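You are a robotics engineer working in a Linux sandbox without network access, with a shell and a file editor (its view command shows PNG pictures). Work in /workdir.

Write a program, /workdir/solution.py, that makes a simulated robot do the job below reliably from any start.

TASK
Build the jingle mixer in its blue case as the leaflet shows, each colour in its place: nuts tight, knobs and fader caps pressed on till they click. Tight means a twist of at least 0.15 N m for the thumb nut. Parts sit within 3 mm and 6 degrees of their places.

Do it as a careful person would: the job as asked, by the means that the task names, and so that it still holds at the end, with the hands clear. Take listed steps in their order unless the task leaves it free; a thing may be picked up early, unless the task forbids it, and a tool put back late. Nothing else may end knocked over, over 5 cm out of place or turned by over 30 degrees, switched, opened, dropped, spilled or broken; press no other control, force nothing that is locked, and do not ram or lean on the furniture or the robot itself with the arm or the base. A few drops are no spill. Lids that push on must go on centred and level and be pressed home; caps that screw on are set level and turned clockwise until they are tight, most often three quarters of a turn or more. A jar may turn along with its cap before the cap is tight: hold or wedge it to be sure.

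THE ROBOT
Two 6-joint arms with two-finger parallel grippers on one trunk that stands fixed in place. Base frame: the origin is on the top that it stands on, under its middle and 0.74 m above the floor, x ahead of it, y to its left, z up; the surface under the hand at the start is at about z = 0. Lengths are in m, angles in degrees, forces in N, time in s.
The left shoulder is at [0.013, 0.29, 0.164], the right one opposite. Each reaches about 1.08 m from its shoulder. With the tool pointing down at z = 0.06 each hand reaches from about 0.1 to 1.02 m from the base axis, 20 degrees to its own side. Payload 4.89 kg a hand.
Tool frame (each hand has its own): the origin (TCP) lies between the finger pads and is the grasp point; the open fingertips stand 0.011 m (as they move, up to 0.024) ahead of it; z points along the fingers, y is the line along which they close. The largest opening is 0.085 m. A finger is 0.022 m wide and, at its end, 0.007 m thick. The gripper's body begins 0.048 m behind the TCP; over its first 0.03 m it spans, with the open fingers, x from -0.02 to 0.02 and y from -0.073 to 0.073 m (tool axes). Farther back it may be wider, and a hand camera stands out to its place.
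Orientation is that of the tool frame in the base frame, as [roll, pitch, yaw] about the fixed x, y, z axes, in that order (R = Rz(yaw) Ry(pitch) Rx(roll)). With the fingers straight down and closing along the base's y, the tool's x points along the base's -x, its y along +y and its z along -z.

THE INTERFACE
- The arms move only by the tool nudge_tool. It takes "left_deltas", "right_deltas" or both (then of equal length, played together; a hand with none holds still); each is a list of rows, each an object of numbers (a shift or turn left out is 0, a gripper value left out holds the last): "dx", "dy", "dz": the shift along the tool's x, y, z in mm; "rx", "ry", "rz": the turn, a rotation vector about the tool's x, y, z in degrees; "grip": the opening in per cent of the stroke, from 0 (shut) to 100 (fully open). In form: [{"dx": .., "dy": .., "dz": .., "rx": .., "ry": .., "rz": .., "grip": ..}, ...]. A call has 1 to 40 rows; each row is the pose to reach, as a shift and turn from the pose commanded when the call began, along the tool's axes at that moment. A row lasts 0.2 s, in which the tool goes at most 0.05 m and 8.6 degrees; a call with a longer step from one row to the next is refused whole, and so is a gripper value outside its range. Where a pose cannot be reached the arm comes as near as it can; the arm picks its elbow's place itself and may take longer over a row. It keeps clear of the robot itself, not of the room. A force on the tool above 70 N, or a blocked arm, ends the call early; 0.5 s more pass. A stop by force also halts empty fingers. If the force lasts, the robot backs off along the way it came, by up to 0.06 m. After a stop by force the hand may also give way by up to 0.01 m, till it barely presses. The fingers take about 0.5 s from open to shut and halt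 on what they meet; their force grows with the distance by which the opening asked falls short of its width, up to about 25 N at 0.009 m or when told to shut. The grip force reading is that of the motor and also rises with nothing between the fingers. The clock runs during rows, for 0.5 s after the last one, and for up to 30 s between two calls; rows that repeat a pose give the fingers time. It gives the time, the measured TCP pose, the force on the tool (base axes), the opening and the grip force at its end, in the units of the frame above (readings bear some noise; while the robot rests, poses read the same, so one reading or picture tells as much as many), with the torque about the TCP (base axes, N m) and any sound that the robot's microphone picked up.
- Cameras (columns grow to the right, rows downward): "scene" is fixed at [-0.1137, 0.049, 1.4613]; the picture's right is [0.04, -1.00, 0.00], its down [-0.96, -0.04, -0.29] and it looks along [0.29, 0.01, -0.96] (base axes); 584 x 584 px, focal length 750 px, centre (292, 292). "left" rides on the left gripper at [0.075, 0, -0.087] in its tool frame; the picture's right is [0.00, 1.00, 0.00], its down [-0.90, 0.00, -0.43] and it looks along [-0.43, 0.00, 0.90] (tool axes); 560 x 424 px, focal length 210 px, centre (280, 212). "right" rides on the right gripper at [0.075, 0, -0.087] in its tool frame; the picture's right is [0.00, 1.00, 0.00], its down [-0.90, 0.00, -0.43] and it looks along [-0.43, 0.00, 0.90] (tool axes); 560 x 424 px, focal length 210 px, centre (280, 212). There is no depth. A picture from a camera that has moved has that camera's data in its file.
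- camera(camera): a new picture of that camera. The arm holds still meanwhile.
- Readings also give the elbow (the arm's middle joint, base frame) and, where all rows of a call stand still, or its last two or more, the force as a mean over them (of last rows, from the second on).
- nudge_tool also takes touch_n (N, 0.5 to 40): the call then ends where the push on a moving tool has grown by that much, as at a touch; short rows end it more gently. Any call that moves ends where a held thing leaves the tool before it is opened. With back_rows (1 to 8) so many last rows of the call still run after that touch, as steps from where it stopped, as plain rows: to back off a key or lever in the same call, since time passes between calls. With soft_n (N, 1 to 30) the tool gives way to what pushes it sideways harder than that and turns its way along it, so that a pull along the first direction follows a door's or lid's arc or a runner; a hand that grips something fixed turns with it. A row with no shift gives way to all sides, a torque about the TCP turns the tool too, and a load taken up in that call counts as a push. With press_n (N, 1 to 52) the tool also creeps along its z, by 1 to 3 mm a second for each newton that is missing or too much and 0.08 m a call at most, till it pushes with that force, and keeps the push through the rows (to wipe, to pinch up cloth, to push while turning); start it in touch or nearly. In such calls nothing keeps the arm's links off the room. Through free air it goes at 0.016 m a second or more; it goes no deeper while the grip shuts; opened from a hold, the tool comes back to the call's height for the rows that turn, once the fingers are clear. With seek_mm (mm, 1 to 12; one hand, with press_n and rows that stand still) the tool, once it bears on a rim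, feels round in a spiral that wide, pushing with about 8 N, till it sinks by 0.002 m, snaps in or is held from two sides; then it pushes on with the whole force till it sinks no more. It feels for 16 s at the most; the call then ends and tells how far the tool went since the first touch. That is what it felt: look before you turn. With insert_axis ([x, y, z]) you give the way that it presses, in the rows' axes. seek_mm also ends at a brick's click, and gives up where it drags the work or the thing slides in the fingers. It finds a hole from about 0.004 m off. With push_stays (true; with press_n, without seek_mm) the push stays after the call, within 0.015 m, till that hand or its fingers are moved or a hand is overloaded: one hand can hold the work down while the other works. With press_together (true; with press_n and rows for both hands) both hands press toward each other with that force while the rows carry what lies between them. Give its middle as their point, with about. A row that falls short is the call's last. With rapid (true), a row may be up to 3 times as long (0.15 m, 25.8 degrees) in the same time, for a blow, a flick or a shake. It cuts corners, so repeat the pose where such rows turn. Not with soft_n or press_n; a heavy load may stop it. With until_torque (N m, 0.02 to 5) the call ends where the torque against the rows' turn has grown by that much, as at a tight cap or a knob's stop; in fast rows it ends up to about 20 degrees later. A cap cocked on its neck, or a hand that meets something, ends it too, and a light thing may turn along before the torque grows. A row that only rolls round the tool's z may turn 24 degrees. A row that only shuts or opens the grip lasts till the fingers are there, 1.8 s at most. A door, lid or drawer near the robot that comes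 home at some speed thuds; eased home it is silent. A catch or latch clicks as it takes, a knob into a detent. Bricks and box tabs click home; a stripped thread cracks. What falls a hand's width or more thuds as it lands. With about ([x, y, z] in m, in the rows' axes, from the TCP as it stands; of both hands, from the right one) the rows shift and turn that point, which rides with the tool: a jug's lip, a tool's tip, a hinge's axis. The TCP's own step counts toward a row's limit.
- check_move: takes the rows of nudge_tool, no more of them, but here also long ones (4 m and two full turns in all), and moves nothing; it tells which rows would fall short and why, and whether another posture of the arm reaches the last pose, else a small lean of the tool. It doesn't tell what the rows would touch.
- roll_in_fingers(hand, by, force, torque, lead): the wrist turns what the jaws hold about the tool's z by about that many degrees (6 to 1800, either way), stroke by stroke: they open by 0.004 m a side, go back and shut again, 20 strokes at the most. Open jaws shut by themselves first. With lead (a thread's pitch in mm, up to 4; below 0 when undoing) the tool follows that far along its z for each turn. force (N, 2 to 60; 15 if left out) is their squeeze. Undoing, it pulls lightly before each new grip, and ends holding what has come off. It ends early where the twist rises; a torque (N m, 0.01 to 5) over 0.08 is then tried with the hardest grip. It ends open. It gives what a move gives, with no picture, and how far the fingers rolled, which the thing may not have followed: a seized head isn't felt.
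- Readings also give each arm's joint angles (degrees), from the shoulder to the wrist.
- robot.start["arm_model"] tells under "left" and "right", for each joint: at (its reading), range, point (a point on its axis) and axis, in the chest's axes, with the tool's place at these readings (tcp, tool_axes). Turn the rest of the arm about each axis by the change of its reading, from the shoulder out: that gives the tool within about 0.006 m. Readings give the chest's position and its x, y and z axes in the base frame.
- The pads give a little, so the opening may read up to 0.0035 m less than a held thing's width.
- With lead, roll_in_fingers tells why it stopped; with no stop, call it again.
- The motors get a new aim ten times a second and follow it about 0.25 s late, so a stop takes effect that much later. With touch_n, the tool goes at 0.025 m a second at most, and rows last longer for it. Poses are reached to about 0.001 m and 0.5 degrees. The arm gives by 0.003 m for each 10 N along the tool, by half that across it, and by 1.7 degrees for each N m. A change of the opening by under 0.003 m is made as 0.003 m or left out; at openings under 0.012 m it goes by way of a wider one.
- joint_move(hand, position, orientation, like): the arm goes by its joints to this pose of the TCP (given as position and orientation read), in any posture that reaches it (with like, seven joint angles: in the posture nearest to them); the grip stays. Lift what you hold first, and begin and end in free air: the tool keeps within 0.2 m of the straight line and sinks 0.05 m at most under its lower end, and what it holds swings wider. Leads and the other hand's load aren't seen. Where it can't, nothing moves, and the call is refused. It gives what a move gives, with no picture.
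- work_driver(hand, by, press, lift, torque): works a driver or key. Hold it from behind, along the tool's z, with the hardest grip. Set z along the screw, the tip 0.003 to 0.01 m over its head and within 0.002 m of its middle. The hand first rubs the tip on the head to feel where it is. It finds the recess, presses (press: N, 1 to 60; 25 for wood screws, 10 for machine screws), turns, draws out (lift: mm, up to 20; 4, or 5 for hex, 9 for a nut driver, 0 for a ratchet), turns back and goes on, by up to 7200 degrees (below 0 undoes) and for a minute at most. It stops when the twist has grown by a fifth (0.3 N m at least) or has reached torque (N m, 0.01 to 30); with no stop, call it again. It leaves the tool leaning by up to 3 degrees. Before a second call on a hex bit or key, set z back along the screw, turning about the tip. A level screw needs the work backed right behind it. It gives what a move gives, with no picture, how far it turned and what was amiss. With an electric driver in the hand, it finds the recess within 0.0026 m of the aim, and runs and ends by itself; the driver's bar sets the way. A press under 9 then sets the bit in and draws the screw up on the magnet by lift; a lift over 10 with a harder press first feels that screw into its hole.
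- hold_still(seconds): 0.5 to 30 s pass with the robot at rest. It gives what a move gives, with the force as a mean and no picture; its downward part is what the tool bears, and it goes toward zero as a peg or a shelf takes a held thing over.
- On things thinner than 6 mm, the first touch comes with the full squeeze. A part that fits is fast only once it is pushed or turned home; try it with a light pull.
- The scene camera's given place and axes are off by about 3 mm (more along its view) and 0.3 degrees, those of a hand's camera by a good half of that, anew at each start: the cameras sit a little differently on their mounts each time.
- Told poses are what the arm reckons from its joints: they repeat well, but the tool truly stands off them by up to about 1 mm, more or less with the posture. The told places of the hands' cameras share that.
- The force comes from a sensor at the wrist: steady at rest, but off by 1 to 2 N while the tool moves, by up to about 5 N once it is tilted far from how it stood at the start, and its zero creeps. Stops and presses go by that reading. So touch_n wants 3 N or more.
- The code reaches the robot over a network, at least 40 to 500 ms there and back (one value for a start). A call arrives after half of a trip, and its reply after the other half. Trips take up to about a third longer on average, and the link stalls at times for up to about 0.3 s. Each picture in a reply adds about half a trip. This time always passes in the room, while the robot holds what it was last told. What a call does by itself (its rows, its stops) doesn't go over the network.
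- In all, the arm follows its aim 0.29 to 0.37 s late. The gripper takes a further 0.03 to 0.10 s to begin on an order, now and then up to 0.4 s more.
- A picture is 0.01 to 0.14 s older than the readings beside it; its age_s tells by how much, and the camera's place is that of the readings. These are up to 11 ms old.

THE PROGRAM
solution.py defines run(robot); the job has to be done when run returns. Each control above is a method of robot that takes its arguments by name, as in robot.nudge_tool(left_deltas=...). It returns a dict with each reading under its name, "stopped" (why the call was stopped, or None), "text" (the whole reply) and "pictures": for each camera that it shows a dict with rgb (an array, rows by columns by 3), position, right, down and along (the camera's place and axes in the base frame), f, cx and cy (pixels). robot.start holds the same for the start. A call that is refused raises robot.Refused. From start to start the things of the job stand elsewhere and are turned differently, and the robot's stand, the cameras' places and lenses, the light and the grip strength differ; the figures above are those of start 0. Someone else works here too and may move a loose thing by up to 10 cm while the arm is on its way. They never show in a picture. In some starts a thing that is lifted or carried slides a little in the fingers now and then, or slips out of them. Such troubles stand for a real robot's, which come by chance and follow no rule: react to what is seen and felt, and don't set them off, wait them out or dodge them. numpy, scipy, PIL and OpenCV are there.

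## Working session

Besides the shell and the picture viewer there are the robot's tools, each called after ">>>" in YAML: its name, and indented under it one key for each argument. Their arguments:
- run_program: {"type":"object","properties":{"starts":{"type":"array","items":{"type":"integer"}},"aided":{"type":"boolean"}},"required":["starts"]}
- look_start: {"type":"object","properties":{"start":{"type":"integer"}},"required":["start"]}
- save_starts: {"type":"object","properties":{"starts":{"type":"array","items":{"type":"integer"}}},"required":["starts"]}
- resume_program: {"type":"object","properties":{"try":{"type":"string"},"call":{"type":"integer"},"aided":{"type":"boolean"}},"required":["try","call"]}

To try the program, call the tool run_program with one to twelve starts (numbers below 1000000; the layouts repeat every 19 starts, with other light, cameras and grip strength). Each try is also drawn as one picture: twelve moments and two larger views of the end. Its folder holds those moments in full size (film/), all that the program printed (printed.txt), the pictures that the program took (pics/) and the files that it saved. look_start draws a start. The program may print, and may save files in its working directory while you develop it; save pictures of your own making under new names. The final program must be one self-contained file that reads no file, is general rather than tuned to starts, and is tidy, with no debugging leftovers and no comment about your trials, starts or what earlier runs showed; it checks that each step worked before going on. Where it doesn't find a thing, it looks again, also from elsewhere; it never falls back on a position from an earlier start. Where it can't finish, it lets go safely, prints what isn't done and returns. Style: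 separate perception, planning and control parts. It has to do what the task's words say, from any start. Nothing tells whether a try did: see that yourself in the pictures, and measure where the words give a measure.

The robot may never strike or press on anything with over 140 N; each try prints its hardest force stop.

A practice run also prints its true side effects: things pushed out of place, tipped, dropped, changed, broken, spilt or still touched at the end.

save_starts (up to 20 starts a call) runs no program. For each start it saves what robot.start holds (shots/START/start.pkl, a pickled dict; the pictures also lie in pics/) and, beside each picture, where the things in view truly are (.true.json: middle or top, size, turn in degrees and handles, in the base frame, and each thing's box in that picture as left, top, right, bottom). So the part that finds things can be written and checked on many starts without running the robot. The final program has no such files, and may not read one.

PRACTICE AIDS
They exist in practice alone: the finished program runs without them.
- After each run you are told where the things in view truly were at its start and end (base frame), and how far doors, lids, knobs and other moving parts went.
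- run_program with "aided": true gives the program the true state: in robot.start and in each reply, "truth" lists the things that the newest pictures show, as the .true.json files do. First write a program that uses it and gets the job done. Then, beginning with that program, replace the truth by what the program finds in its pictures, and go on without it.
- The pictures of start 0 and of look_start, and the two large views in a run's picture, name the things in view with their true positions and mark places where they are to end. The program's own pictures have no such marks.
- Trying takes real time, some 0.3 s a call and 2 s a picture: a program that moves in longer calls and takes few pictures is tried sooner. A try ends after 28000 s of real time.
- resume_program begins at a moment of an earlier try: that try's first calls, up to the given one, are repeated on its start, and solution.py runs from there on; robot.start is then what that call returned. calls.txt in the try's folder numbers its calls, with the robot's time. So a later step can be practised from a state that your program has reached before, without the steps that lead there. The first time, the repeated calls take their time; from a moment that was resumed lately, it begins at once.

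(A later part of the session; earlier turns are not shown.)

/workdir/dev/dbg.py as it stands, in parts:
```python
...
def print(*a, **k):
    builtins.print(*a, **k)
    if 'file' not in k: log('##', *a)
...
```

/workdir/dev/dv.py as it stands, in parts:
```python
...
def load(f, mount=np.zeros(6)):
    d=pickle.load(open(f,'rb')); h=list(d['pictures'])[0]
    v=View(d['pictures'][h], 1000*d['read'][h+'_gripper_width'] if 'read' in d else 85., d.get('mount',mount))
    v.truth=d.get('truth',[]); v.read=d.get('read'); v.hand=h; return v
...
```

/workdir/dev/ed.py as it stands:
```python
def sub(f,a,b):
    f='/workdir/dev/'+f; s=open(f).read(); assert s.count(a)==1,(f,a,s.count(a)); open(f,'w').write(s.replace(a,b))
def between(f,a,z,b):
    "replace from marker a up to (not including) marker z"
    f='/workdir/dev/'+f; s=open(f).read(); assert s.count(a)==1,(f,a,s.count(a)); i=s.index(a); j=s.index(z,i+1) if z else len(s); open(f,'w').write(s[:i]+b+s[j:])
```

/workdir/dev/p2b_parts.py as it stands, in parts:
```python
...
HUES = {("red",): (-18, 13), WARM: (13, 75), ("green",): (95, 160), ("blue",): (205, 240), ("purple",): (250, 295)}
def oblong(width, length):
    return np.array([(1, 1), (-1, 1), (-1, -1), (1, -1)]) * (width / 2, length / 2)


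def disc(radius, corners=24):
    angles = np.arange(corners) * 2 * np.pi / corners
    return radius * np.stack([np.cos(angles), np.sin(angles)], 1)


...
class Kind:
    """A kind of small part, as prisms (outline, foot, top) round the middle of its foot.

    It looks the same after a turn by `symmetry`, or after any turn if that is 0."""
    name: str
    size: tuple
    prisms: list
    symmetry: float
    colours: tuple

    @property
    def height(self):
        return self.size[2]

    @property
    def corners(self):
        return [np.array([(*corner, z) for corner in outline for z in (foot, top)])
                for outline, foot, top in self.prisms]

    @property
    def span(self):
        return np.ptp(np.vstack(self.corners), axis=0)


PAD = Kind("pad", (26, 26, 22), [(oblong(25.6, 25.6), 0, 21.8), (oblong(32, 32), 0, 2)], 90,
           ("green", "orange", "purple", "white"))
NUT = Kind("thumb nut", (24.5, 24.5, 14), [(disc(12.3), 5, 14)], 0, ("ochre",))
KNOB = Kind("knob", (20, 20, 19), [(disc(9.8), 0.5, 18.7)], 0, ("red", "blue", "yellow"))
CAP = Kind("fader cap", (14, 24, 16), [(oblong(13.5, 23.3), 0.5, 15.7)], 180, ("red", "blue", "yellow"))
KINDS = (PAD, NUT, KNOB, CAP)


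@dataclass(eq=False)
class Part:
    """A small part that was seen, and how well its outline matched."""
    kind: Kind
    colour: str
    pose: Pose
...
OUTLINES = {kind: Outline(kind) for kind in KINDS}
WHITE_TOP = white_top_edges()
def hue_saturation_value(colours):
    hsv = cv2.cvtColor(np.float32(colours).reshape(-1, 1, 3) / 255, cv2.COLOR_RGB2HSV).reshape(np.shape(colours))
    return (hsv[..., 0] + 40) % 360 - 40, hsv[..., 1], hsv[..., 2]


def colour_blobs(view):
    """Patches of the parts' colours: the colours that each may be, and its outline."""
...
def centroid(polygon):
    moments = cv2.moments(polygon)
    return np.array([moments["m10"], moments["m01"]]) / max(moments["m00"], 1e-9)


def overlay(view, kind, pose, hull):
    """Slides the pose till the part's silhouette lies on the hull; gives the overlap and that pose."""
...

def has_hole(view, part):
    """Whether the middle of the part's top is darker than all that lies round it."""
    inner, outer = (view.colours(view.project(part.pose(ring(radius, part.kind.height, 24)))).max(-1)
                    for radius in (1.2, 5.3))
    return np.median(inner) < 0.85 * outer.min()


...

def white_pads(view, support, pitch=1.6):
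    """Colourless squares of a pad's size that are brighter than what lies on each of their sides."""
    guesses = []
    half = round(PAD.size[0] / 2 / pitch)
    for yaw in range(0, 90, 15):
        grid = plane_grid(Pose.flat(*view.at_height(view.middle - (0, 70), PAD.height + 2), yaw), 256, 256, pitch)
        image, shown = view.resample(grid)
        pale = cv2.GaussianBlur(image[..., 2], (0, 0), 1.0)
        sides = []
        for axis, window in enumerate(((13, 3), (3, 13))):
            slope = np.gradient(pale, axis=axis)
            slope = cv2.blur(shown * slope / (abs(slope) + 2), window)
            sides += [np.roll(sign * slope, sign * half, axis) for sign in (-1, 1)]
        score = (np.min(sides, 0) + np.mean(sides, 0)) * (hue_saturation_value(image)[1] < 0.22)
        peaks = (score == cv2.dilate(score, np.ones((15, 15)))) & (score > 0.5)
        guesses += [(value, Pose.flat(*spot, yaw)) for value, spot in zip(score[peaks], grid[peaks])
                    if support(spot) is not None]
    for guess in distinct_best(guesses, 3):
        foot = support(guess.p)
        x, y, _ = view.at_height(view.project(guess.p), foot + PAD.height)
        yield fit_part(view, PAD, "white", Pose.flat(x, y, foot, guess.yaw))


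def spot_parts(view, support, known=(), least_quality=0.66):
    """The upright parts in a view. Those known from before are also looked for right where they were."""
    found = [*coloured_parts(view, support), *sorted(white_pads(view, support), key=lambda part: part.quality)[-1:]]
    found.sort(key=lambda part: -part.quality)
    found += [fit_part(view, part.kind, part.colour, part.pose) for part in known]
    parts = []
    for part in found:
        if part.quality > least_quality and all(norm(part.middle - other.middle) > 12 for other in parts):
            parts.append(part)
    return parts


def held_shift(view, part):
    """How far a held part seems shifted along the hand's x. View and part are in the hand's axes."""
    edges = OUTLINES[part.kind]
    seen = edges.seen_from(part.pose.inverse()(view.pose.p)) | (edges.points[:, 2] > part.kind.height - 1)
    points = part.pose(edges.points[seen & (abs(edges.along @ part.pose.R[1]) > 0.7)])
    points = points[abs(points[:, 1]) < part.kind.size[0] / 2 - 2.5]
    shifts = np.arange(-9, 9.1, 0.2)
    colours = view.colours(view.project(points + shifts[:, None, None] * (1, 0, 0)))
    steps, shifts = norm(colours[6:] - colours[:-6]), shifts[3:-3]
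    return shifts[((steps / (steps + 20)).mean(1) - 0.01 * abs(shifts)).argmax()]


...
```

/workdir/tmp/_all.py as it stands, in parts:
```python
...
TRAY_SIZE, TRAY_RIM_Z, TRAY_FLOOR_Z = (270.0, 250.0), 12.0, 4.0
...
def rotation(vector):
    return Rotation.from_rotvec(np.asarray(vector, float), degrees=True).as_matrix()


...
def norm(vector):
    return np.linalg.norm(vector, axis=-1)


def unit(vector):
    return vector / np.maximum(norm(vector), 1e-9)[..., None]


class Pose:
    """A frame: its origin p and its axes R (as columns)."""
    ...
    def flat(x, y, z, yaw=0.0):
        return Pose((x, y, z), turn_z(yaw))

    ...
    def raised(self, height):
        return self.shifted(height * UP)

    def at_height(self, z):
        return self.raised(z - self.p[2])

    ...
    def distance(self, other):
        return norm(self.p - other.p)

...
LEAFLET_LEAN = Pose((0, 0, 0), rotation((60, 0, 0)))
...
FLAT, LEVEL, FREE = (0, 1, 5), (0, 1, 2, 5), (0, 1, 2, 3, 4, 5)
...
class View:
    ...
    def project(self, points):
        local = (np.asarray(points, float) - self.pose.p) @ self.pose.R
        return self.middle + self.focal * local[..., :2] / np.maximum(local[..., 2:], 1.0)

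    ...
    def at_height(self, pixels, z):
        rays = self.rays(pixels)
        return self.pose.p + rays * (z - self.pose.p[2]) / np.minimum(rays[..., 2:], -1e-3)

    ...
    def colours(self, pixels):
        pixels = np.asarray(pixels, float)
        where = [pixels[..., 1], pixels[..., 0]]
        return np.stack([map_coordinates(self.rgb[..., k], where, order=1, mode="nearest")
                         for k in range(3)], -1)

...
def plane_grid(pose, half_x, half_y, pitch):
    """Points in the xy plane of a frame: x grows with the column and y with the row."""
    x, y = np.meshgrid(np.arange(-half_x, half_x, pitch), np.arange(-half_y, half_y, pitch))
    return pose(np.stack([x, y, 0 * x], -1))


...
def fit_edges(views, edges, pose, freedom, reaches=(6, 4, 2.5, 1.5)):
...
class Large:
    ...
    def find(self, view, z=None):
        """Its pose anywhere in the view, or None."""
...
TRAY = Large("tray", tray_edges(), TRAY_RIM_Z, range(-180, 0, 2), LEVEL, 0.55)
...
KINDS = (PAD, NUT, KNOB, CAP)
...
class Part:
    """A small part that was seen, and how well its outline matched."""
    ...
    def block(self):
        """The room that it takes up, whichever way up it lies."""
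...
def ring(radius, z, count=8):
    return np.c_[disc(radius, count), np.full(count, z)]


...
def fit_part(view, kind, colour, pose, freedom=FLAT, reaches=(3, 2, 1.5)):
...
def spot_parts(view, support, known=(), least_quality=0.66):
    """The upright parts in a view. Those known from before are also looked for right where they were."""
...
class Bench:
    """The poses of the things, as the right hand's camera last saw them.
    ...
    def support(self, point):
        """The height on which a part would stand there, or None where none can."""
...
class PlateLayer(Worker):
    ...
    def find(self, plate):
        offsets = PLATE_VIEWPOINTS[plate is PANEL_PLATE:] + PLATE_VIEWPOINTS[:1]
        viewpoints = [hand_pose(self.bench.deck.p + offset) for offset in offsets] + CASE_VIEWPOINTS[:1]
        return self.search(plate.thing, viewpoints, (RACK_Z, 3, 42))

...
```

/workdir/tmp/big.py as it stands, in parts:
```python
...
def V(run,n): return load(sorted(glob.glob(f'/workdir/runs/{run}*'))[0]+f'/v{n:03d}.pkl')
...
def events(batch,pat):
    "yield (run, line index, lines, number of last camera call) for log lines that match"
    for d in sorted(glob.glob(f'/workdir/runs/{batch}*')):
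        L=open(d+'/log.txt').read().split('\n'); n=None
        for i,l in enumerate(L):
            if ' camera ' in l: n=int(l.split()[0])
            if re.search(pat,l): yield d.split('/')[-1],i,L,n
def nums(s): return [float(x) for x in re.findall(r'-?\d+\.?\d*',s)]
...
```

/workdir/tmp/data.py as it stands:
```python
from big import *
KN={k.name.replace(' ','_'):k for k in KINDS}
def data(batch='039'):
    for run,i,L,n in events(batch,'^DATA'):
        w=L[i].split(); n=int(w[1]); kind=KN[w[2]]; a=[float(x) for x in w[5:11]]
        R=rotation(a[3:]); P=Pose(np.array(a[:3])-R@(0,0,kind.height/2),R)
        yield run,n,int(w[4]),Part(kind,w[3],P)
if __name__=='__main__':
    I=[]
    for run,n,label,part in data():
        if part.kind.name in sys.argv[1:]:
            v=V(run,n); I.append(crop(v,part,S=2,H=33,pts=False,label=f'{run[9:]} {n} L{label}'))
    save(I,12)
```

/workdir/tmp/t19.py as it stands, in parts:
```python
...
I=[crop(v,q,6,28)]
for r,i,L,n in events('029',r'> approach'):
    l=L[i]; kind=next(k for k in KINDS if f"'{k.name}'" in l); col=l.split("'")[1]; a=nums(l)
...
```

View /workdir/tmp/a.png

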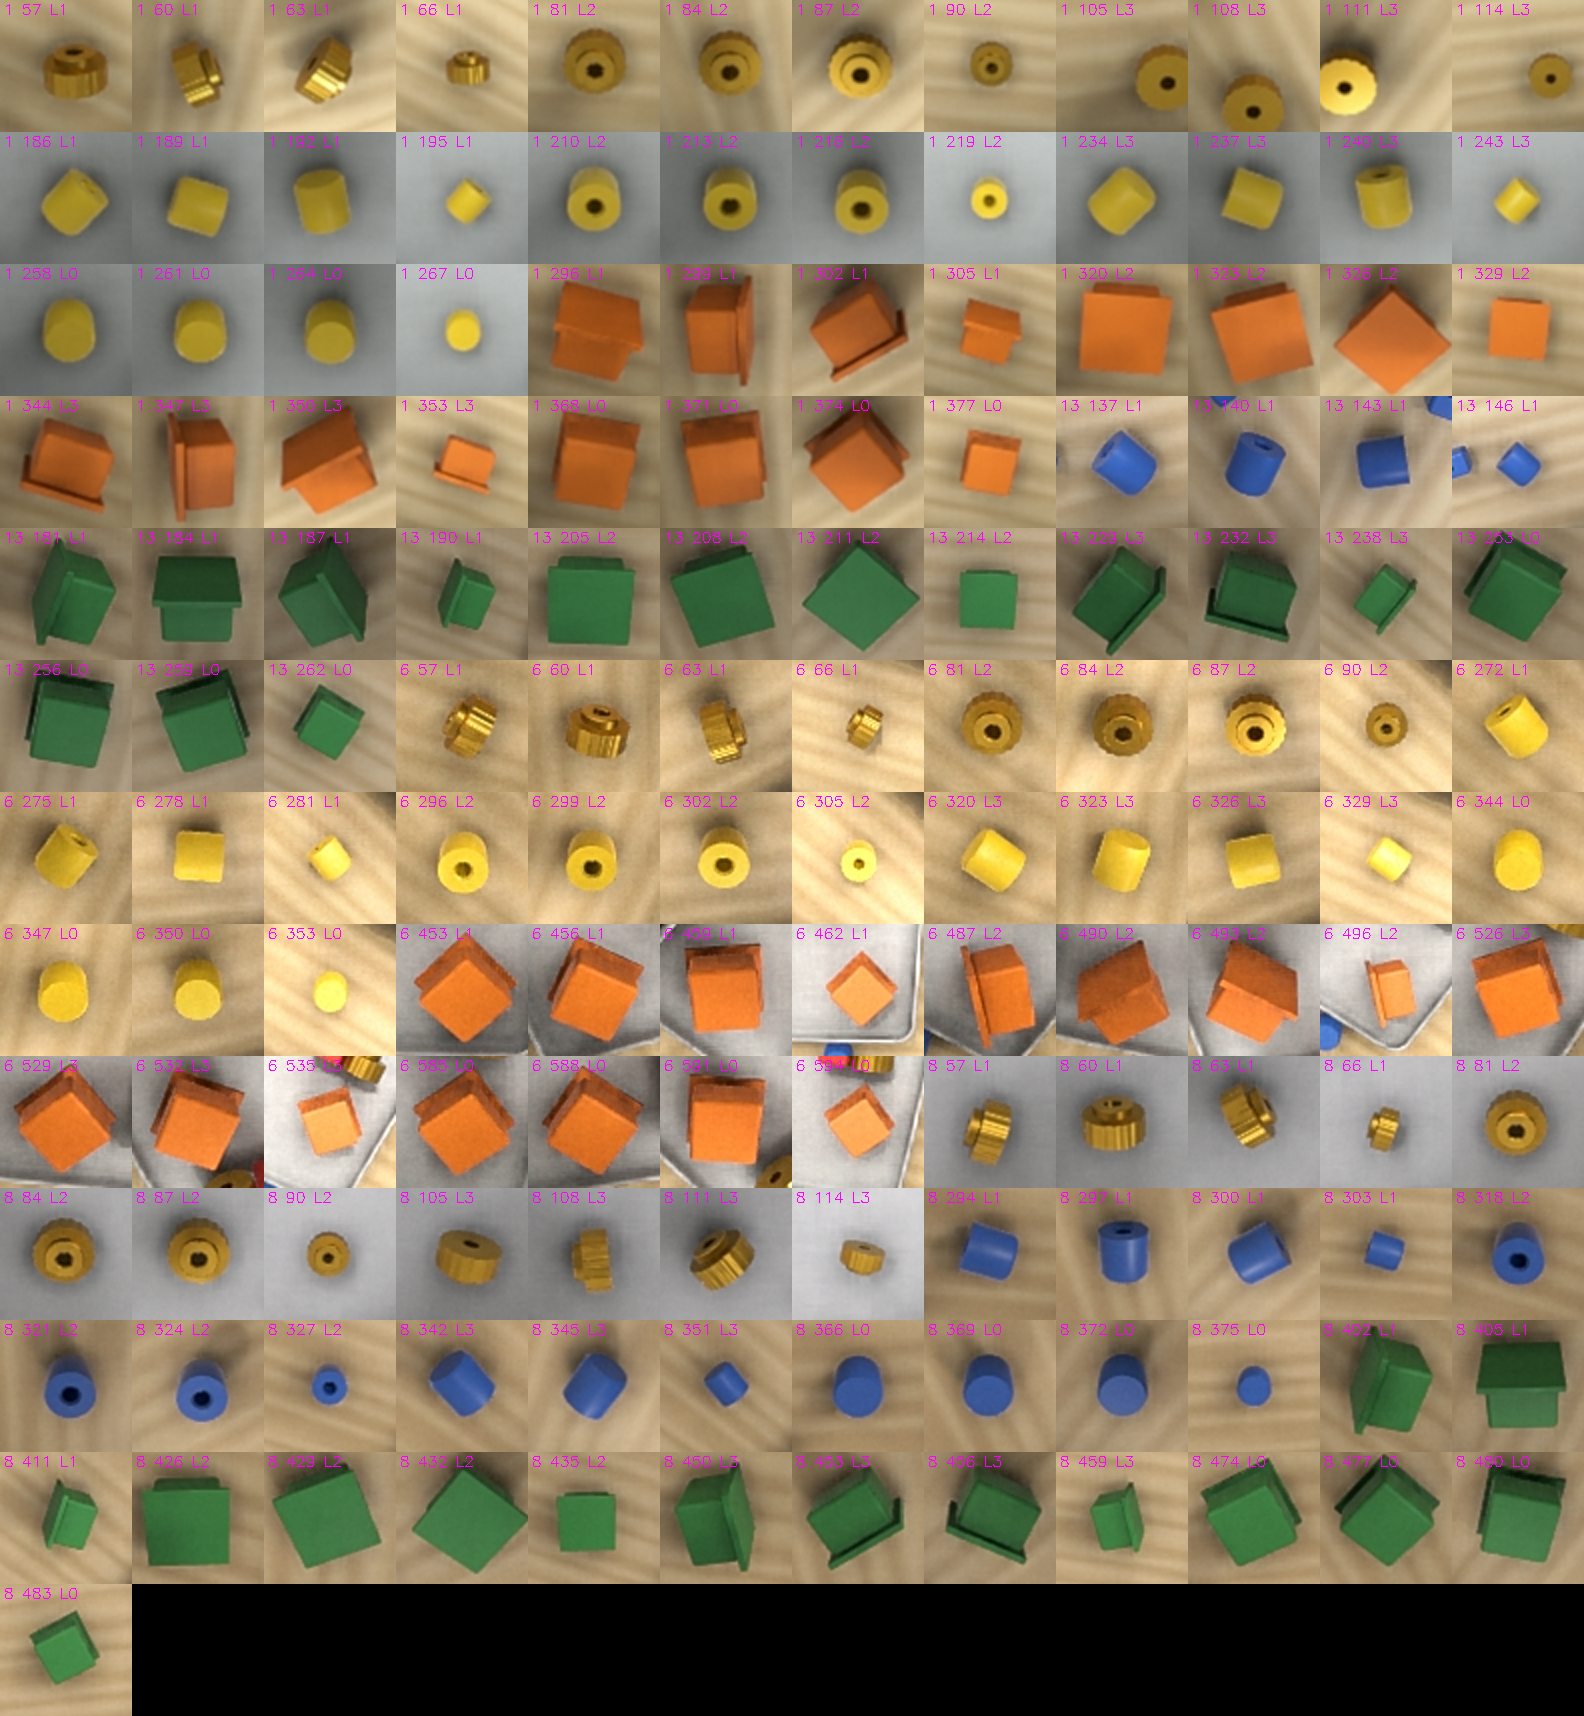

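```bash
cd /workdir; cat dev/ed.py; cat > dev/e_.py <<'EOF'
from ed import *
f='p2b_parts.py'
sub(f,'''    It looks the same after a turn by `symmetry`, or after any turn if that is 0."""
    name: str
    size: tuple
    prisms: list
    symmetry: float
    colours: tuple
''','''    It looks the same after a turn by `symmetry`, or after any turn if that is 0. `holes` are the heights of
    the ends that have a hole, and `falls` the turns that lay it on a side."""
    name: str
    size: tuple
    prisms: list
    symmetry: float
    colours: tuple
    holes: tuple = (0,)
    falls: tuple = ((0, 90, 0),)
''')
between(f,'''        return np.ptp(np.vstack(self.corners), axis=0)
''','''KINDS = (PAD''','''        return np.ptp(np.vstack(self.corners), axis=0)

    def toppled_poses(self):
        """The other ways in which it can lie on the plane z = 0."""
        for turn in ((0, 180, 0), *self.falls, *np.negative(self.falls)):
            pose = Pose((0, 0, 0), rotation(turn)) @ Pose((0, 0, -self.height / 2))
            yield pose.raised(-pose(np.vstack(self.corners))[:, 2].min())


PAD = Kind("pad", (26, 26, 22), [(oblong(25.6, 25.6), 0, 21.8), (oblong(32, 32), 0, 2)], 90,
           ("green", "orange", "purple", "white"), holes=(), falls=((0, 98, 0),))
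NUT = Kind("thumb nut", (24.5, 24.5, 14), [(disc(12.3), 5, 14), (disc(6.8, 12), 0, 5)], 0, ("ochre",), holes=(0, 14))
KNOB = Kind("knob", (20, 20, 19), [(disc(9.8), 0.5, 18.7)], 0, ("red", "blue", "yellow"))
CAP = Kind("fader cap", (14, 24, 16), [(oblong(13.5, 23.3), 0.5, 15.7)], 180, ("red", "blue", "yellow"),
           falls=((0, 90, 0), (90, 0, 0)))
''')
EOF
cd dev; python e_.py; sed -n 40,62p p2b_parts.py
```

```text
def sub(f,a,b):
    f='/workdir/dev/'+f; s=open(f).read(); assert s.count(a)==1,(f,a,s.count(a)); open(f,'w').write(s.replace(a,b))
def between(f,a,z,b):
    "replace from marker a up to (not including) marker z"
    f='/workdir/dev/'+f; s=open(f).read(); assert s.count(a)==1,(f,a,s.count(a)); i=s.index(a); j=s.index(z,i+1) if z else len(s); open(f,'w').write(s[:i]+b+s[j:])
        return [np.array([(*corner, z) for corner in outline for z in (foot, top)])
                for outline, foot, top in self.prisms]

    @property
    def span(self):
        return np.ptp(np.vstack(self.corners), axis=0)

    def toppled_poses(self):
        """The other ways in which it can lie on the plane z = 0."""
        for turn in ((0, 180, 0), *self.falls, *np.negative(self.falls)):
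            pose = Pose((0, 0, 0), rotation(turn)) @ Pose((0, 0, -self.height / 2))
            yield pose.raised(-pose(np.vstack(self.corners))[:, 2].min())


PAD = Kind("pad", (26, 26, 22), [(oblong(25.6, 25.6), 0, 21.8), (oblong(32, 32), 0, 2)], 90,
           ("green", "orange", "purple", "white"), holes=(), falls=((0, 98, 0),))
NUT = Kind("thumb nut", (24.5, 24.5, 14), [(disc(12.3), 5, 14), (disc(6.8, 12), 0, 5)], 0, ("ochre",), holes=(0, 14))
KNOB = Kind("knob", (20, 20, 19), [(disc(9.8), 0.5, 18.7)], 0, ("red", "blue", "yellow"))
CAP = Kind("fader cap", (14, 24, 16), [(oblong(13.5, 23.3), 0.5, 15.7)], 180, ("red", "blue", "yellow"),
           falls=((0, 90, 0), (90, 0, 0)))
KINDS = (PAD, NUT, KNOB, CAP)
```

```bash
cd /workdir; cat > tmp/t50.py <<'EOF'
from data import *
# cache: (run, n, bench-like support data, parts by the upright-only code)
out=[]
for batch in ('032','038'):
  for d in sorted(glob.glob(f'/workdir/runs/{batch}*')):
    run=d.split('/')[-1]; ev=[(i,L,n) for r,i,L,n in events(run,'> note_parts') if r==run]
    L=ev[0][1]; b=Bench()
    a=nums(next(l for l in L if '> search leaflet' in l)); b.leaflet=Pose.flat(*a[:4])@LEAFLET_LEAN
    a=nums(next(l for l in L if '> search case' in l)); b.deck=Pose.flat(a[0],a[1],0,a[3])
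    for i,L,n in ev[:3]:
        b.tray=b.tray or TRAY.find(V(run,n))
    b.tray=b.tray.at_height(0)
    for k,(i,L,n) in enumerate(ev):
        if k<3 or k%2 or k>len(ev)-4:
            v=V(run,n); sup=lambda p:(lambda z: z if z in (0,TRAY_FLOOR_Z) else None)(b.support(p))
            P=[p for p in spot_parts(v,sup) if p.pose.distance(v.pose)<400]
            out.append((run,n,(b.leaflet.p,b.leaflet.R,b.deck.p,b.deck.R,b.tray.p,b.tray.R),[(p.kind.name,p.colour,p.pose.p,p.pose.R,p.quality) for p in P]))
pickle.dump(out,open('/workdir/tmp/up.pkl','wb')); print(len(out),sum(len(o[3]) for o in out))
EOF
time PYTHONPATH=$PYTHONPATH:/workdir/tmp python tmp/t50.py
```

```text
Traceback (most recent call last):
  File "/workdir/tmp/t50.py", line 8, in <module>
    a=nums(next(l for l in L if '> search leaflet' in l)); b.leaflet=Pose.flat(*a[:4])@LEAFLET_LEAN
           ~~~~^^^^^^^^^^^^^^^^^^^^^^^^^^^^^^^^^^^^^^^^^
StopIteration

real	0m0.651s
user	0m0.626s
sys	0m0.103s
```

```bash
cd /workdir; grep -h "> search" runs/038_start104/log.txt | head -4; grep -i -h "leaflet" runs/032_start*/log.txt | head -3; ls -d runs/03[1-8]* | tr '\n' ' '
```

```text
  > search ('case', '[270.6  59.7  -1.8] yaw -89.87 tilt 0.00')
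  > search ('leaflet', '[468.2 -16.9   5.7] yaw -89.12 tilt 60.00')
  > search ('case', '[269.   60.3  -0. ] yaw -89.92 tilt 0.00')
  > search ('case', '[270.6  59.4  -0.2] yaw -89.88 tilt 0.00')
  > search ('leaflet', '[467.8 -31.1   5.5] yaw -87.23 tilt 60.00')
  > search ('leaflet', '[462.5  -5.9   4.8] yaw -90.29 tilt 60.00')
  > search ('leaflet', '[471.8  24.7   5.2] yaw -89.85 tilt 60.00')
runs/031_start60 runs/031_start63 runs/031_start65 runs/032_start54 runs/032_start56 runs/032_start57 runs/032_start64 runs/032_start65 runs/032_start67 runs/032_start68 runs/032_start69 runs/032_start70 runs/032_start79 runs/032_start82 runs/032_start90 runs/033_start68 runs/034_start100 runs/034_start101 runs/034_start102 runs/034_start103 runs/034_start104 runs/034_start105 runs/034_start106 runs/034_start107 runs/034_start108 runs/034_start109 runs/034_start110 runs/034_start111 runs/035_start101 runs/035_start104 runs/035_start105 runs/035_start107 runs/036_start101 runs/036_start104 runs/037_start103 runs/037_start108 runs/038_start104 runs/038_start105 runs/038_start112 runs/038_start113 runs/038_start114 runs/038_start115 runs/038_start116 runs/038_start117 runs/038_start118 runs/038_start123 runs/038_start124 runs/038_start130 
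```

```bash
cd /workdir; grep -c "search ('leaflet" runs/032_start*/log.txt | head -3; sed -i "s/'> search leaflet'/\"> search ('leaflet\"/; s/'> search case'/\"> search ('case\"/" tmp/t50.py; time PYTHONPATH=$PYTHONPATH:/workdir/tmp python tmp/t50.py
```

```text
runs/032_start54/log.txt:1
runs/032_start56/log.txt:1
runs/032_start57/log.txt:1
425 2603
real	2m52.405s
user	2m51.796s
sys	0m4.938s
```

```bash
cd /workdir; cat > tmp/t51.py <<'EOF'
from data import *
K={k.name:k for k in KINDS}
def shade(v,pts): return v.colours(v.project(pts)).max(-1)
def line(v,p):
    g=np.array([[(x,y,16) for x in (-4,-2,0,2,4)] for y in np.arange(-5,5.1,.5)])
    s=shade(v,p.pose(g)).mean(1)
    return s[7:14].min()/min(s[:4].mean(),s[-4:].mean())
def plain(v,p):
    s=np.array([shade(v,p.pose(ring(r,14,24))) for r in (5,6,7,8,9,10)])
    return np.median(s.min(0)/s.max(0))
def par(v,p):
    z=14 if not p.toppled else 0
    g=plane_grid(Pose((0,0,z)),6,6.1,.5); s=shade(v,p.pose(g)); w=np.clip((np.percentile(s,70)+s.min())/2-s,0,None)*(norm(g[...,:2])<6)
    c=(g[...,:2]*w[...,None]).sum((0,1))/w.sum(); return norm(c)
R={}
for run,n,_,P in pickle.load(open('/workdir/tmp/up.pkl','rb')):
    v=V(run,n)
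    for k,c,p,Rm,q in P:
        p=Part(K[k],c,Pose(p,Rm),q); d=p.pose.distance(v.pose); b=0 if d<200 else 1 if d<280 else 2
        if p.kind is CAP: R.setdefault(('line',c,b),[]).append((line(v,p),run,n))
        if p.kind is NUT:
            R.setdefault(('plain','',b),[]).append((plain(v,p),run,n)); R.setdefault(('par','',b),[]).append((par(v,p),run,n))
for k in sorted(R):
    a=np.array([x[0] for x in R[k]]); print(k,len(a),np.percentile(a,[0,1,5,50,95,99,100]), [(round(x[0],2),)+x[1:] for x in sorted(R[k],reverse=k[0]!='plain')[:3]] if k[2]==0 else '')
for run,n,label,p in data():
    v=V(run,n)
    if p.kind is NUT and label==2:
        q=fit_part(v,NUT,'ochre',p.block.pose,reaches=(6,3,2,1.5)); r=fit_part(v,NUT,'ochre',p.pose,reaches=(6,3,2,1.5)); print(run,n,round(p.pose.distance(v.pose)),'plain',round(plain(v,q),2),'par',round(par(v,q),2),round(par(v,r),2),round(q.quality,2))
    if p.kind is CAP and label in(1,3) and '6' not in run[4:]:
        q=fit_part(v,CAP,p.colour,p.block.pose@Pose.flat(0,0,0,90),reaches=(6,3,2,1.5)); print(run,n,round(p.pose.distance(v.pose)),'line',round(line(v,q),2),round(q.quality,2))
EOF
PYTHONPATH=$PYTHONPATH:/workdir/tmp python tmp/t51.py 2>&1 | sed 's/np.float..//g'
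```

```text
('line', 'blue', 0) 51 [0.44 0.46 0.49 0.6  0.74 0.77 0.77] [((0.77), '032_start68', 441), ((0.77), '032_start67', 539), ((0.74), '032_start70', 467)]
('line', 'blue', 1) 53 [0.47 0.48 0.56 0.71 0.86 0.87 0.87] 
('line', 'blue', 2) 74 [0.6  0.63 0.65 0.78 0.86 0.88 0.9 ] 
('line', 'red', 0) 55 [0.38 0.39 0.43 0.58 0.74 0.77 0.77] [((0.77), '032_start67', 523), ((0.76), '032_start65', 456), ((0.74), '032_start68', 426)]
('line', 'red', 1) 6 [0.38 0.38 0.38 0.51 0.56 0.57 0.57] 
('line', 'red', 2) 52 [0.52 0.53 0.55 0.69 0.84 0.95 1.02] 
('line', 'yellow', 0) 78 [0.32 0.32 0.33 0.48 0.7  0.73 0.75] [((0.75), '032_start67', 555), ((0.73), '032_start70', 493), ((0.71), '032_start68', 399)]
('line', 'yellow', 1) 34 [0.28 0.3  0.35 0.48 0.73 0.75 0.75] 
('line', 'yellow', 2) 74 [0.4  0.41 0.5  0.72 0.83 0.87 0.88] 
('par', '', 0) 211 [0.01 0.02 0.06 0.27 1.31 1.79 1.94] [((1.94), '038_start117', 408), ((1.92), '038_start117', 355), ((1.79), '038_start117', 461)]
('par', '', 1) 77 [0.15 0.15 0.22 0.42 0.84 1.   1.3 ] 
('par', '', 2) 271 [0.02 0.03 0.07 0.25 0.81 1.63 1.91] 
('plain', '', 0) 211 [0.76 0.76 0.95 0.97 0.99 0.99 1.  ] [((0.76), '038_start117', 517), ((0.76), '038_start117', 355), ((0.76), '038_start117', 461)]
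('plain', '', 1) 77 [0.95 0.96 0.96 0.97 0.99 0.99 0.99] 
('plain', '', 2) 271 [0.83 0.94 0.96 0.97 0.98 0.99 0.99] 
039_start1 81 164 plain 0.83 par 1.79 0.6 1.0
039_start1 84 164 plain 0.79 par 1.88 0.64 1.0
039_start1 87 164 plain 0.69 par 2.09 0.37 1.0
039_start1 90 243 plain 0.87 par 0.87 0.67 1.0
039_start13 68 169 line 1.01 1.0
039_start13 71 170 line 1.0 0.83
039_start13 74 174 line 1.01 0.83
039_start13 77 249 line 1.0 1.0
039_start6 81 170 plain 0.76 par 1.74 0.7 1.0
039_start6 84 171 plain 0.79 par 1.77 0.65 1.0
039_start6 87 171 plain 0.69 par 1.8 0.54 0.89
039_start6 90 250 plain 0.82 par 0.56 0.99 1.0
039_start8 81 167 plain 0.79 par 1.44 0.98 1.0
039_start8 84 167 plain 0.76 par 1.68 0.77 1.0
039_start8 87 166 plain 0.72 par 1.69 0.69 1.0
039_start8 90 245 plain 0.89 par 0.6 0.99 1.0
039_start8 155 170 line 1.0 0.78
039_start8 158 175 line 1.0 0.81
039_start8 161 177 line 1.0 1.0
039_start8 164 250 line 1.0 0.94
039_start8 203 174 line 0.99 0.72
039_start8 206 171 line 1.0 0.92
039_start8 209 171 line 1.0 0.89
039_start8 212 253 line 1.0 0.58
```

```bash
cd /workdir; cat > dev/e_.py <<'EOF'
from ed import *
f='p2b_parts.py'
between(f,'def has_hole(view, part):','def white_pads','''def shades(view, points):
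    return view.colours(view.project(points)).max(-1)


def has_hole(view, face):
    """Whether the middle of a face is darker than all that lies round it."""
    inner, outer = (shades(view, face(ring(radius, 0, 24))) for radius in (1.2, 5.3))
    return np.median(inner) < 0.85 * outer.min()


def has_line(view, face):
    """Whether a dark line crosses the middle of a face, as on top of a fader cap."""
    rows = shades(view, plane_grid(face, 4, 5.1, 0.5)).mean(1)
    return rows[7:14].min() < 0.93 * min(rows[:4].mean(), rows[-4:].mean())


def has_collar(view, face):
    """Whether a step runs round the middle of a face, as under a thumb nut."""
    rings = shades(view, face([ring(radius, 0, 24) for radius in range(5, 11)]))
    return np.median(rings.min(0) / (rings.max(0) + 1e-3)) < 0.91


def has_marks(view, part):
    """Whether the faces in view look as they should, for the way up that the part lies."""
    kind, block = part.kind, part.block
    top = block.pose.raised(block.size[2])
    faces = [(top, (kind.height, None, 0)[part.toppled])]
    facing = unit(view.pose.p - part.middle) @ part.pose.R[:, 2]
    if part.toppled == 1 and abs(facing) > 0.6:
        end = kind.height * (facing > 0)
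        faces.append((part.pose @ Pose((0, 0, end)), end))
    if any(has_hole(view, face) != (end in kind.holes) for face, end in faces):
        return False
    if kind is CAP and not part.toppled:
        return has_line(view, top)
    return kind is not NUT or has_collar(view, top) == bool(part.toppled)


def has_colour(view, part):
    top = part.middle + ring(5, abs(part.pose.R[2, 2]) * part.kind.height / 2)
    hue, saturation, value = hue_saturation_value(np.median(view.colours(view.project(top)), 0))
    if part.colour == "white":
        return saturation < 0.22 and value > 0.45
    low, high = next(span for colours, span in HUES.items() if part.colour in colours)
    return low <= hue < high and saturation > 0.3


def fit_part(view, kind, colour, pose):
    freedom = FLAT[:2] if Part(kind, colour, pose).block.is_round else FLAT
    models = [OUTLINES[kind]] + [WHITE_TOP] * (colour == "white")
    fit = max((fit_edges([view], edges, pose, freedom, (3, 2, 1.5)) for edges in models), key=lambda fit: fit.share)
    part = Part(kind, colour, fit.pose, fit.share * min(fit.count / 14, 1))
    if not (has_colour(view, part) and has_marks(view, part)):
        part.quality *= 0.6
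    return part


def explain_blob(view, colours, hull, foot, toppled):
    """The parts, either upright or toppled, that a patch of colour could be."""
    for kind in KINDS:
        x, y, _ = view.at_height(centroid(hull), foot + kind.height / 2)
        for colour, lie in itertools.product(set(colours) & set(kind.colours),
                                             kind.toppled_poses() if toppled else [Pose((0, 0, 0))]):
            yaws = range(0, 180 if abs(lie.R[2, 2]) < 0.5 else kind.symmetry or 1, 10)
            overlap, pose = max((overlay(view, kind, Pose.flat(x, y, foot, yaw) @ lie, hull) for yaw in yaws),
                                key=lambda pair: pair[0])
            if overlap > (0.7 if toppled else 0.55):
                part = fit_part(view, kind, colour, pose)
                part.quality *= overlap if toppled else min(overlap + 0.15, 1)
                yield part


def coloured_parts(view, support):
    """The parts that are not white. support(point) is the height on which a part stands there, or None."""
    for colours, contour in colour_blobs(view):
        hull = cv2.convexHull((contour[:, None] + oblong(0.8, 0.8)).reshape(-1, 2).astype(np.float32))
        foot = support(view.at_height(centroid(hull), 12))
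        guesses = []
        for toppled in (False, True):
            if foot is not None and all(part.quality < 0.8 for part in guesses):
                guesses += explain_blob(view, colours, hull, foot, toppled)
        if guesses:
            yield max(guesses, key=lambda part: part.quality)


''')
between(f,'def spot_parts(','def held_shift','''def spot_parts(view, support, known=(), least_quality=0.66):
    """The parts in a view. Those known from before are also looked for right where they were."""
    found = [*coloured_parts(view, support), *sorted(white_pads(view, support), key=lambda part: part.quality)[-1:]]
    found.sort(key=lambda part: -part.quality)
    found += [fit_part(view, part.kind, part.colour, part.pose) for part in known]
    found.sort(key=lambda part: bool(part.toppled) and part in found[:len(found) - len(known)])
    parts = []
    for part in found:
        if part.quality > least_quality and all(norm(part.middle - other.middle) > 12 for other in parts):
            parts.append(part)
    return parts


''')
sub(f,'''    found += [fit_part(view, part.kind, part.colour, part.pose) for part in known]
    found.sort(key=lambda part: bool(part.toppled) and part in found[:len(found) - len(known)])
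    parts = []
    for part in found:
''','''    again = [fit_part(view, part.kind, part.colour, part.pose) for part in known]
    parts = []
    for part in [part for part in found if not part.toppled] + again + found:
''')
EOF
cd dev; python e_.py; cd ..; grep -n "fit_part(" dev/p*.py dev/dbg.py | cut -c1-120
cat > tmp/t52.py <<'EOF'
from data import *
from collections import Counter
C=Counter()
for run,n,label,p in data():
    if run.endswith('6') and p.kind in (CAP,PAD): continue
    v=V(run,n); z=round(p.block.pose.p[2]); z=4 if z>2 else 0
    sup=lambda q: z if norm((q-p.middle)[:2])<25 else None
    S=spot_parts(v,sup); A=[q for q in coloured_parts(v,sup)]
    ok=len(S)==1 and S[0].kind is p.kind and S[0].toppled==p.toppled
    dirn=ok and round(float(S[0].pose.R[:,2]@p.pose.R[:,2]),1)
    C[(p.kind.name,label%2 or label,dirn)]+=1
    if not ok: print(run,n,p.colour,p.kind.name,label,[(q.kind.name,q.toppled,round(float(q.quality),2)) for q in A])
for k in sorted(C): print(k,C[k])
EOF
PYTHONPATH=$PYTHONPATH:/workdir/tmp python tmp/t52.py
```

```text
dev/p2b_parts.py:234:def fit_part(view, kind, colour, pose):
dev/p2b_parts.py:254:                part = fit_part(view, kind, colour, pose)
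dev/p2b_parts.py:292:        yield fit_part(view, PAD, "white", Pose.flat(x, y, foot, guess.yaw))
dev/p2b_parts.py:299:    again = [fit_part(view, part.kind, part.colour, part.pose) for part in known]
dev/p2c_bench.py:78:        part = fit_part(view, place.kind, place.colour, seat)
dev/dbg.py:65:_wrap(Bench, 'note_place', lambda a, r: (r, (lambda s: (lambda p: (p.pose.p-s.p, round(p.pose.angle(s), 1)
039_start1 105 ochre thumb nut 3 [('thumb nut', 0, 1.0), ('thumb nut', 0, 1.0)]
039_start1 108 ochre thumb nut 3 [('thumb nut', 0, 1.0), ('thumb nut', 0, 1.0)]
039_start1 111 ochre thumb nut 3 [('thumb nut', 0, 0.86), ('thumb nut', 0, 0.86)]
039_start1 114 ochre thumb nut 3 [('thumb nut', 0, 1.0), ('thumb nut', 0, 1.0)]
039_start6 296 yellow knob 2 [('fader cap', 1, 0.69), ('fader cap', 1, 0.72)]
039_start6 302 yellow knob 2 [('fader cap', 1, 0.72), ('fader cap', 1, 0.71)]
039_start6 305 yellow knob 2 [('thumb nut', 0, 0.71), ('knob', 0, 0.72)]
039_start8 114 ochre thumb nut 3 [('fader cap', 0, 0.36)]
039_start8 297 blue knob 1 [('knob', 0, 0.84)]
('fader cap', 0, 1.0) 4
('fader cap', 1, -1.0) 8
('fader cap', 1, 1.0) 4
('fader cap', 2, 1.0) 8
('knob', 0, 1.0) 12
('knob', 1, -1.0) 20
('knob', 1, False) 1
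('knob', 1, 1.0) 6
('knob', 2, False) 3
('knob', 2, 1.0) 9
('pad', 0, 1.0) 12
('pad', 1, 1.0) 22
('pad', 2, 1.0) 12
('thumb nut', 1, False) 5
('thumb nut', 1, 1.0) 15
('thumb nut', 2, 1.0) 12
```

```bash
cd /workdir; cat > tmp/t53.py <<'EOF'
from data import *
import _all
F=[]
for run,n,label,p in data():
    if run.endswith('6') and p.kind in (CAP,PAD): continue
    v=V(run,n); z=4 if p.block.pose.p[2]>2 else 0
    show=(run[-1],n) in (('6',296),('6',302),('6',305),('8',297),('8',114))
    for colours,contour in colour_blobs(v):
        hull = cv2.convexHull((contour[:, None] + oblong(0.8, 0.8)).reshape(-1, 2).astype(np.float32))
        if p.colour in colours and norm((v.at_height(centroid(hull),12)-p.middle)[:2])<12 and (show or p.toppled==1 and p.kind is not PAD):
            G=[*explain_blob(v,colours,hull,z,True)]
            if show: print(run,n,[(q.kind.name,q.toppled,round(float(q.quality),2),bool(has_marks(v,q)),round(overlay(v,q.kind,q.pose,hull)[0],2)) for q in G+[*explain_blob(v,colours,hull,z,False)] if q.kind is p.kind])
            for q in G:
                if q.kind is p.kind and q.toppled==1==p.toppled:
                    facing = unit(v.pose.p - q.middle) @ q.pose.R[:, 2]; end=q.kind.height*(facing>0)
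                    truly_foot=unit(v.pose.p - q.middle) @ p.pose.R[:, 2]<0
                    if abs(facing)>0.2 and q.pose.R[:,2]@p.pose.R[:,2]>0: F.append((p.kind.name,bool(truly_foot),round(abs(float(facing)),2),bool(has_hole(v,q.pose@Pose((0,0,end))))))
for k in ('knob','fader cap','thumb nut'):
    for t in (True,False): print(k,t,sorted({(f[2],int(f[3])) for f in F if f[:2]==(k,t)}))
EOF
PYTHONPATH=$PYTHONPATH:/workdir/tmp python tmp/t53.py
```

```text
039_start6 296 [('knob', 2, 0.64, True, 0.88), ('knob', 1, 0.58, True, 0.88), ('knob', 1, 0.58, True, 0.88), ('knob', 0, 0.43, False, 0.89)]
039_start6 296 [('knob', 2, 0.67, True, 0.93), ('knob', 1, 0.53, True, 0.85), ('knob', 1, 0.53, True, 0.85), ('knob', 0, 0.45, False, 0.93)]
039_start6 302 [('knob', 2, 0.69, True, 0.92), ('knob', 1, 0.36, False, 0.87), ('knob', 1, 0.34, False, 0.87), ('knob', 0, 0.49, False, 0.92)]
039_start6 302 [('knob', 2, 0.68, True, 0.87), ('knob', 1, 0.41, True, 0.83), ('knob', 1, 0.44, True, 0.83), ('knob', 0, 0.45, False, 0.87)]
039_start6 305 [('knob', 2, 0.69, True, 0.89), ('knob', 1, 0.52, True, 0.87), ('knob', 1, 0.49, True, 0.87), ('knob', 0, 0.49, False, 0.89)]
039_start6 305 [('knob', 2, 0.41, False, 0.95), ('knob', 1, 0.49, True, 0.86), ('knob', 1, 0.49, True, 0.86), ('knob', 0, 0.72, True, 0.95)]
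039_start8 114 []
039_start8 114 []
039_start8 297 [('knob', 2, 0.46, False, 0.91), ('knob', 1, 0.91, True, 0.91), ('knob', 1, 0.91, True, 0.91), ('knob', 0, 0.84, True, 0.91)]
knob True [(0.21, 0), (0.22, 0), (0.24, 0), (0.26, 0), (0.3, 0), (0.34, 0), (0.35, 0), (0.36, 0), (0.41, 0), (0.43, 0), (0.44, 0)]
knob False [(0.2, 0), (0.24, 0), (0.29, 0), (0.35, 0), (0.37, 0), (0.41, 0), (0.42, 0), (0.43, 0), (0.44, 0)]
fader cap True [(0.2, 0), (0.21, 0), (0.23, 0), (0.26, 0), (0.28, 0), (0.3, 0), (0.34, 0), (0.36, 1), (0.38, 0), (0.39, 1), (0.44, 0)]
fader cap False [(0.23, 0), (0.28, 0), (0.39, 0), (0.43, 0)]
thumb nut True [(0.23, 0), (0.23, 1), (0.24, 0), (0.24, 1), (0.3, 0), (0.35, 1), (0.36, 1), (0.44, 0), (0.44, 1), (0.45, 1)]
thumb nut False [(0.28, 0), (0.44, 1)]
```

```bash
cd /workdir; cat > dev/e_.py <<'EOF'
from ed import *
f='p2b_parts.py'
sub(f,"part.quality *= overlap if toppled else min(overlap + 0.15, 1)","part.quality *= overlap if part.toppled == 1 else min(overlap + 0.15, 1)")
sub(f,"all(part.quality < 0.8 for part in guesses)","all(part.quality < 0.88 for part in guesses)")
EOF
cd dev; python e_.py; cd ..
cat > tmp/t54.py <<'EOF'
from data import *
# slanted approach views of toppled parts
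last={}
D=list(data())
for run,i,L,n in events('039','> approach'):
    prev=[d for d in D if d[0]==run and n-12<d[1]<n]
    if not prev: continue
    _,_,label,p=prev[-1]
    if label==0 or run.endswith('6') and p.kind in (CAP,PAD): continue
    v=V(run,n); z=4 if p.block.pose.p[2]>2 else 0
    sup=lambda q: z if norm((q-p.middle)[:2])<30 else None
    f=lambda S:[(q.kind.name[:5],q.toppled,round(float(q.quality),2),round(float(q.pose.R[:,2]@p.pose.R[:,2]),1),round(float(norm(q.middle-p.middle)),1)) for q in S]
    flip=replace(p,pose=p.pose@Pose((0,0,p.kind.height),rotation((0,180,0))))
    print(run[9:],n,p.kind.name,label,'facing',round(float(unit(v.pose.p-p.middle)@p.pose.R[:,2]),2),f(spot_parts(v,sup)),'known',f(spot_parts(v,sup,[p])),'wrong',f(spot_parts(v,sup,[flip])))
EOF
PYTHONPATH=$PYTHONPATH:/workdir/tmp python tmp/t54.py; PYTHONPATH=$PYTHONPATH:/workdir/tmp python tmp/t52.py | grep ^039
```

```text
1 69 thumb nut 1 facing -0.88 [('knob', 0, 0.76, -0.0, 7.2)] known [('knob', 0, 0.76, -0.0, 7.2)] wrong [('knob', 0, 0.76, -0.0, 7.2)]
1 93 thumb nut 2 facing -0.52 [('thumb', 2, 1.0, 1.0, 1.9)] known [('thumb', 2, 1.0, 1.0, 1.9)] wrong [('thumb', 2, 1.0, 1.0, 1.9)]
1 117 thumb nut 3 facing 0.88 [('thumb', 0, 1.0, 0.0, 17.2)] known [('thumb', 0, 1.0, 0.0, 17.2)] wrong [('thumb', 0, 1.0, 0.0, 17.2)]
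1 198 knob 1 facing -0.87 [('knob', 0, 0.85, 0.0, 4.3)] known [('knob', 0, 0.85, 0.0, 4.3)] wrong [('knob', 0, 0.85, 0.0, 4.3)]
1 222 knob 2 facing -0.5 [('knob', 0, 1.0, -1.0, 1.6)] known [('knob', 0, 1.0, -1.0, 1.6)] wrong [('knob', 0, 1.0, -1.0, 1.6)]
1 246 knob 3 facing 0.87 [('knob', 1, 0.91, 1.0, 1.0)] known [('knob', 1, 1.0, 1.0, 0.9)] wrong [('knob', 1, 0.91, 1.0, 1.0)]
1 308 pad 1 facing -0.88 [('pad', 1, 0.89, 1.0, 2.9)] known [('pad', 1, 0.89, 1.0, 1.0)] wrong [('pad', 1, 0.89, 1.0, 2.9)]
1 332 pad 2 facing -0.51 [('pad', 2, 0.98, 1.0, 3.3)] known [('pad', 2, 0.98, 1.0, 3.7)] wrong [('pad', 2, 0.98, 1.0, 3.3)]
1 356 pad 3 facing 0.88 [('pad', 1, 0.82, 1.0, 2.4)] known [('pad', 1, 0.83, 1.0, 4.1)] wrong [('pad', 1, 0.82, 1.0, 2.4)]
13 80 fader cap 1 facing -0.86 [('fader', 1, 0.89, 1.0, 0.6)] known [('fader', 1, 1.0, 1.0, 0.1)] wrong [('fader', 1, 0.89, 1.0, 0.6)]
13 104 fader cap 2 facing -0.5 [('pad', 0, 0.72, -1.0, 7.9)] known [('pad', 0, 0.72, -1.0, 7.9)] wrong [('pad', 0, 0.72, -1.0, 7.9)]
13 149 knob 1 facing -0.86 [('knob', 1, 0.89, 1.0, 1.8)] known [('knob', 1, 1.0, 1.0, 2.1)] wrong [('knob', 1, 0.89, 1.0, 1.8)]
13 157 knob 1 facing 0.22 [] known [] wrong []
13 193 pad 1 facing -0.88 [('pad', 1, 0.88, 1.0, 2.9)] known [('pad', 1, 0.89, 1.0, 0.7)] wrong [('pad', 1, 0.76, -1.0, 2.5)]
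13 217 pad 2 facing -0.52 [('pad', 2, 0.98, 1.0, 2.8)] known [('pad', 2, 0.98, 1.0, 3.1)] wrong [('pad', 2, 0.98, 1.0, 2.8)]
13 241 pad 3 facing 0.88 [('pad', 1, 0.89, 1.0, 1.8)] known [('pad', 1, 0.98, 1.0, 2.8)] wrong [('pad', 1, 0.89, 1.0, 1.8)]
6 69 thumb nut 1 facing -0.92 [] known [('thumb', 1, 0.75, 1.0, 3.5)] wrong []
6 93 thumb nut 2 facing -0.52 [('thumb', 2, 0.88, 1.0, 1.6)] known [('thumb', 2, 0.83, 1.0, 1.7)] wrong [('thumb', 2, 0.88, 1.0, 1.6)]
6 284 knob 1 facing -0.92 [('knob', 1, 0.79, 1.0, 4.9)] known [('knob', 1, 0.78, 1.0, 4.6)] wrong [('knob', 1, 0.79, 1.0, 4.9)]
6 308 knob 2 facing -0.51 [('knob', 2, 0.97, 1.0, 1.2)] known [('knob', 2, 0.97, 1.0, 0.7)] wrong [('knob', 2, 0.97, 1.0, 1.2)]
6 332 knob 3 facing 0.92 [('knob', 1, 0.89, 1.0, 1.0)] known [('knob', 1, 0.97, 1.0, 1.3)] wrong [('knob', 1, 0.89, 1.0, 1.0)]
8 69 thumb nut 1 facing -0.87 [('knob', 0, 0.78, 0.0, 6.1)] known [('knob', 0, 0.78, 0.0, 6.1)] wrong [('knob', 0, 0.78, 0.0, 6.1)]
8 93 thumb nut 2 facing -0.52 [('thumb', 2, 1.0, 1.0, 1.8)] known [('thumb', 2, 1.0, 1.0, 1.8)] wrong [('thumb', 2, 1.0, 1.0, 1.8)]
8 117 thumb nut 3 facing 0.87 [('thumb', 1, 0.88, -0.7, 5.1)] known [('thumb', 1, 0.88, -0.7, 5.1)] wrong [('thumb', 1, 0.88, -0.7, 5.1)]
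8 167 fader cap 1 facing -0.86 [('fader', 1, 0.9, 1.0, 1.7)] known [('fader', 1, 0.97, 1.0, 2.0)] wrong [('fader', 1, 0.9, 1.0, 1.7)]
8 191 fader cap 2 facing -0.51 [('fader', 2, 0.86, 1.0, 1.2)] known [('fader', 2, 0.86, 1.0, 1.5)] wrong [('fader', 2, 0.86, 1.0, 1.2)]
8 215 fader cap 3 facing 0.86 [('fader', 1, 0.93, 1.0, 1.7)] known [('fader', 1, 1.0, 1.0, 1.9)] wrong [('fader', 1, 0.93, 1.0, 1.7)]
8 306 knob 1 facing -0.87 [('knob', 1, 0.85, 1.0, 3.8)] known [('knob', 1, 1.0, 1.0, 4.1)] wrong [('knob', 1, 0.85, 1.0, 3.8)]
8 330 knob 2 facing -0.5 [('knob', 0, 1.0, -1.0, 1.8)] known [('knob', 0, 1.0, -1.0, 1.8)] wrong [('knob', 0, 1.0, -1.0, 1.8)]
8 354 knob 3 facing 0.87 [('knob', 1, 0.87, 1.0, 2.2)] known [('knob', 1, 1.0, 1.0, 2.5)] wrong [('knob', 1, 0.87, 1.0, 2.2)]
8 414 pad 1 facing -0.88 [('pad', 1, 0.69, 1.0, 1.6)] known [('pad', 1, 0.69, 1.0, 2.7)] wrong [('pad', 1, 0.69, 1.0, 1.6)]
8 438 pad 2 facing -0.51 [('pad', 2, 0.96, 1.0, 4.7)] known [('pad', 2, 0.96, 1.0, 5.0)] wrong [('pad', 2, 0.96, 1.0, 4.7)]
8 462 pad 3 facing 0.87 [('pad', 2, 0.68, 0.0, 5.3)] known [('pad', 1, 0.94, 1.0, 5.1)] wrong [('pad', 2, 0.68, 0.0, 5.3)]
039_start1 105 ochre thumb nut 3 [('thumb nut', 0, 1.0), ('thumb nut', 0, 1.0)]
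039_start1 108 ochre thumb nut 3 [('thumb nut', 0, 1.0), ('thumb nut', 0, 1.0)]
039_start1 111 ochre thumb nut 3 [('thumb nut', 0, 0.86), ('thumb nut', 0, 0.86)]
039_start1 114 ochre thumb nut 3 [('thumb nut', 0, 1.0), ('thumb nut', 0, 1.0)]
039_start6 305 yellow knob 2 [('knob', 2, 0.78), ('knob', 0, 0.72)]
039_start8 114 ochre thumb nut 3 [('fader cap', 0, 0.36)]
```

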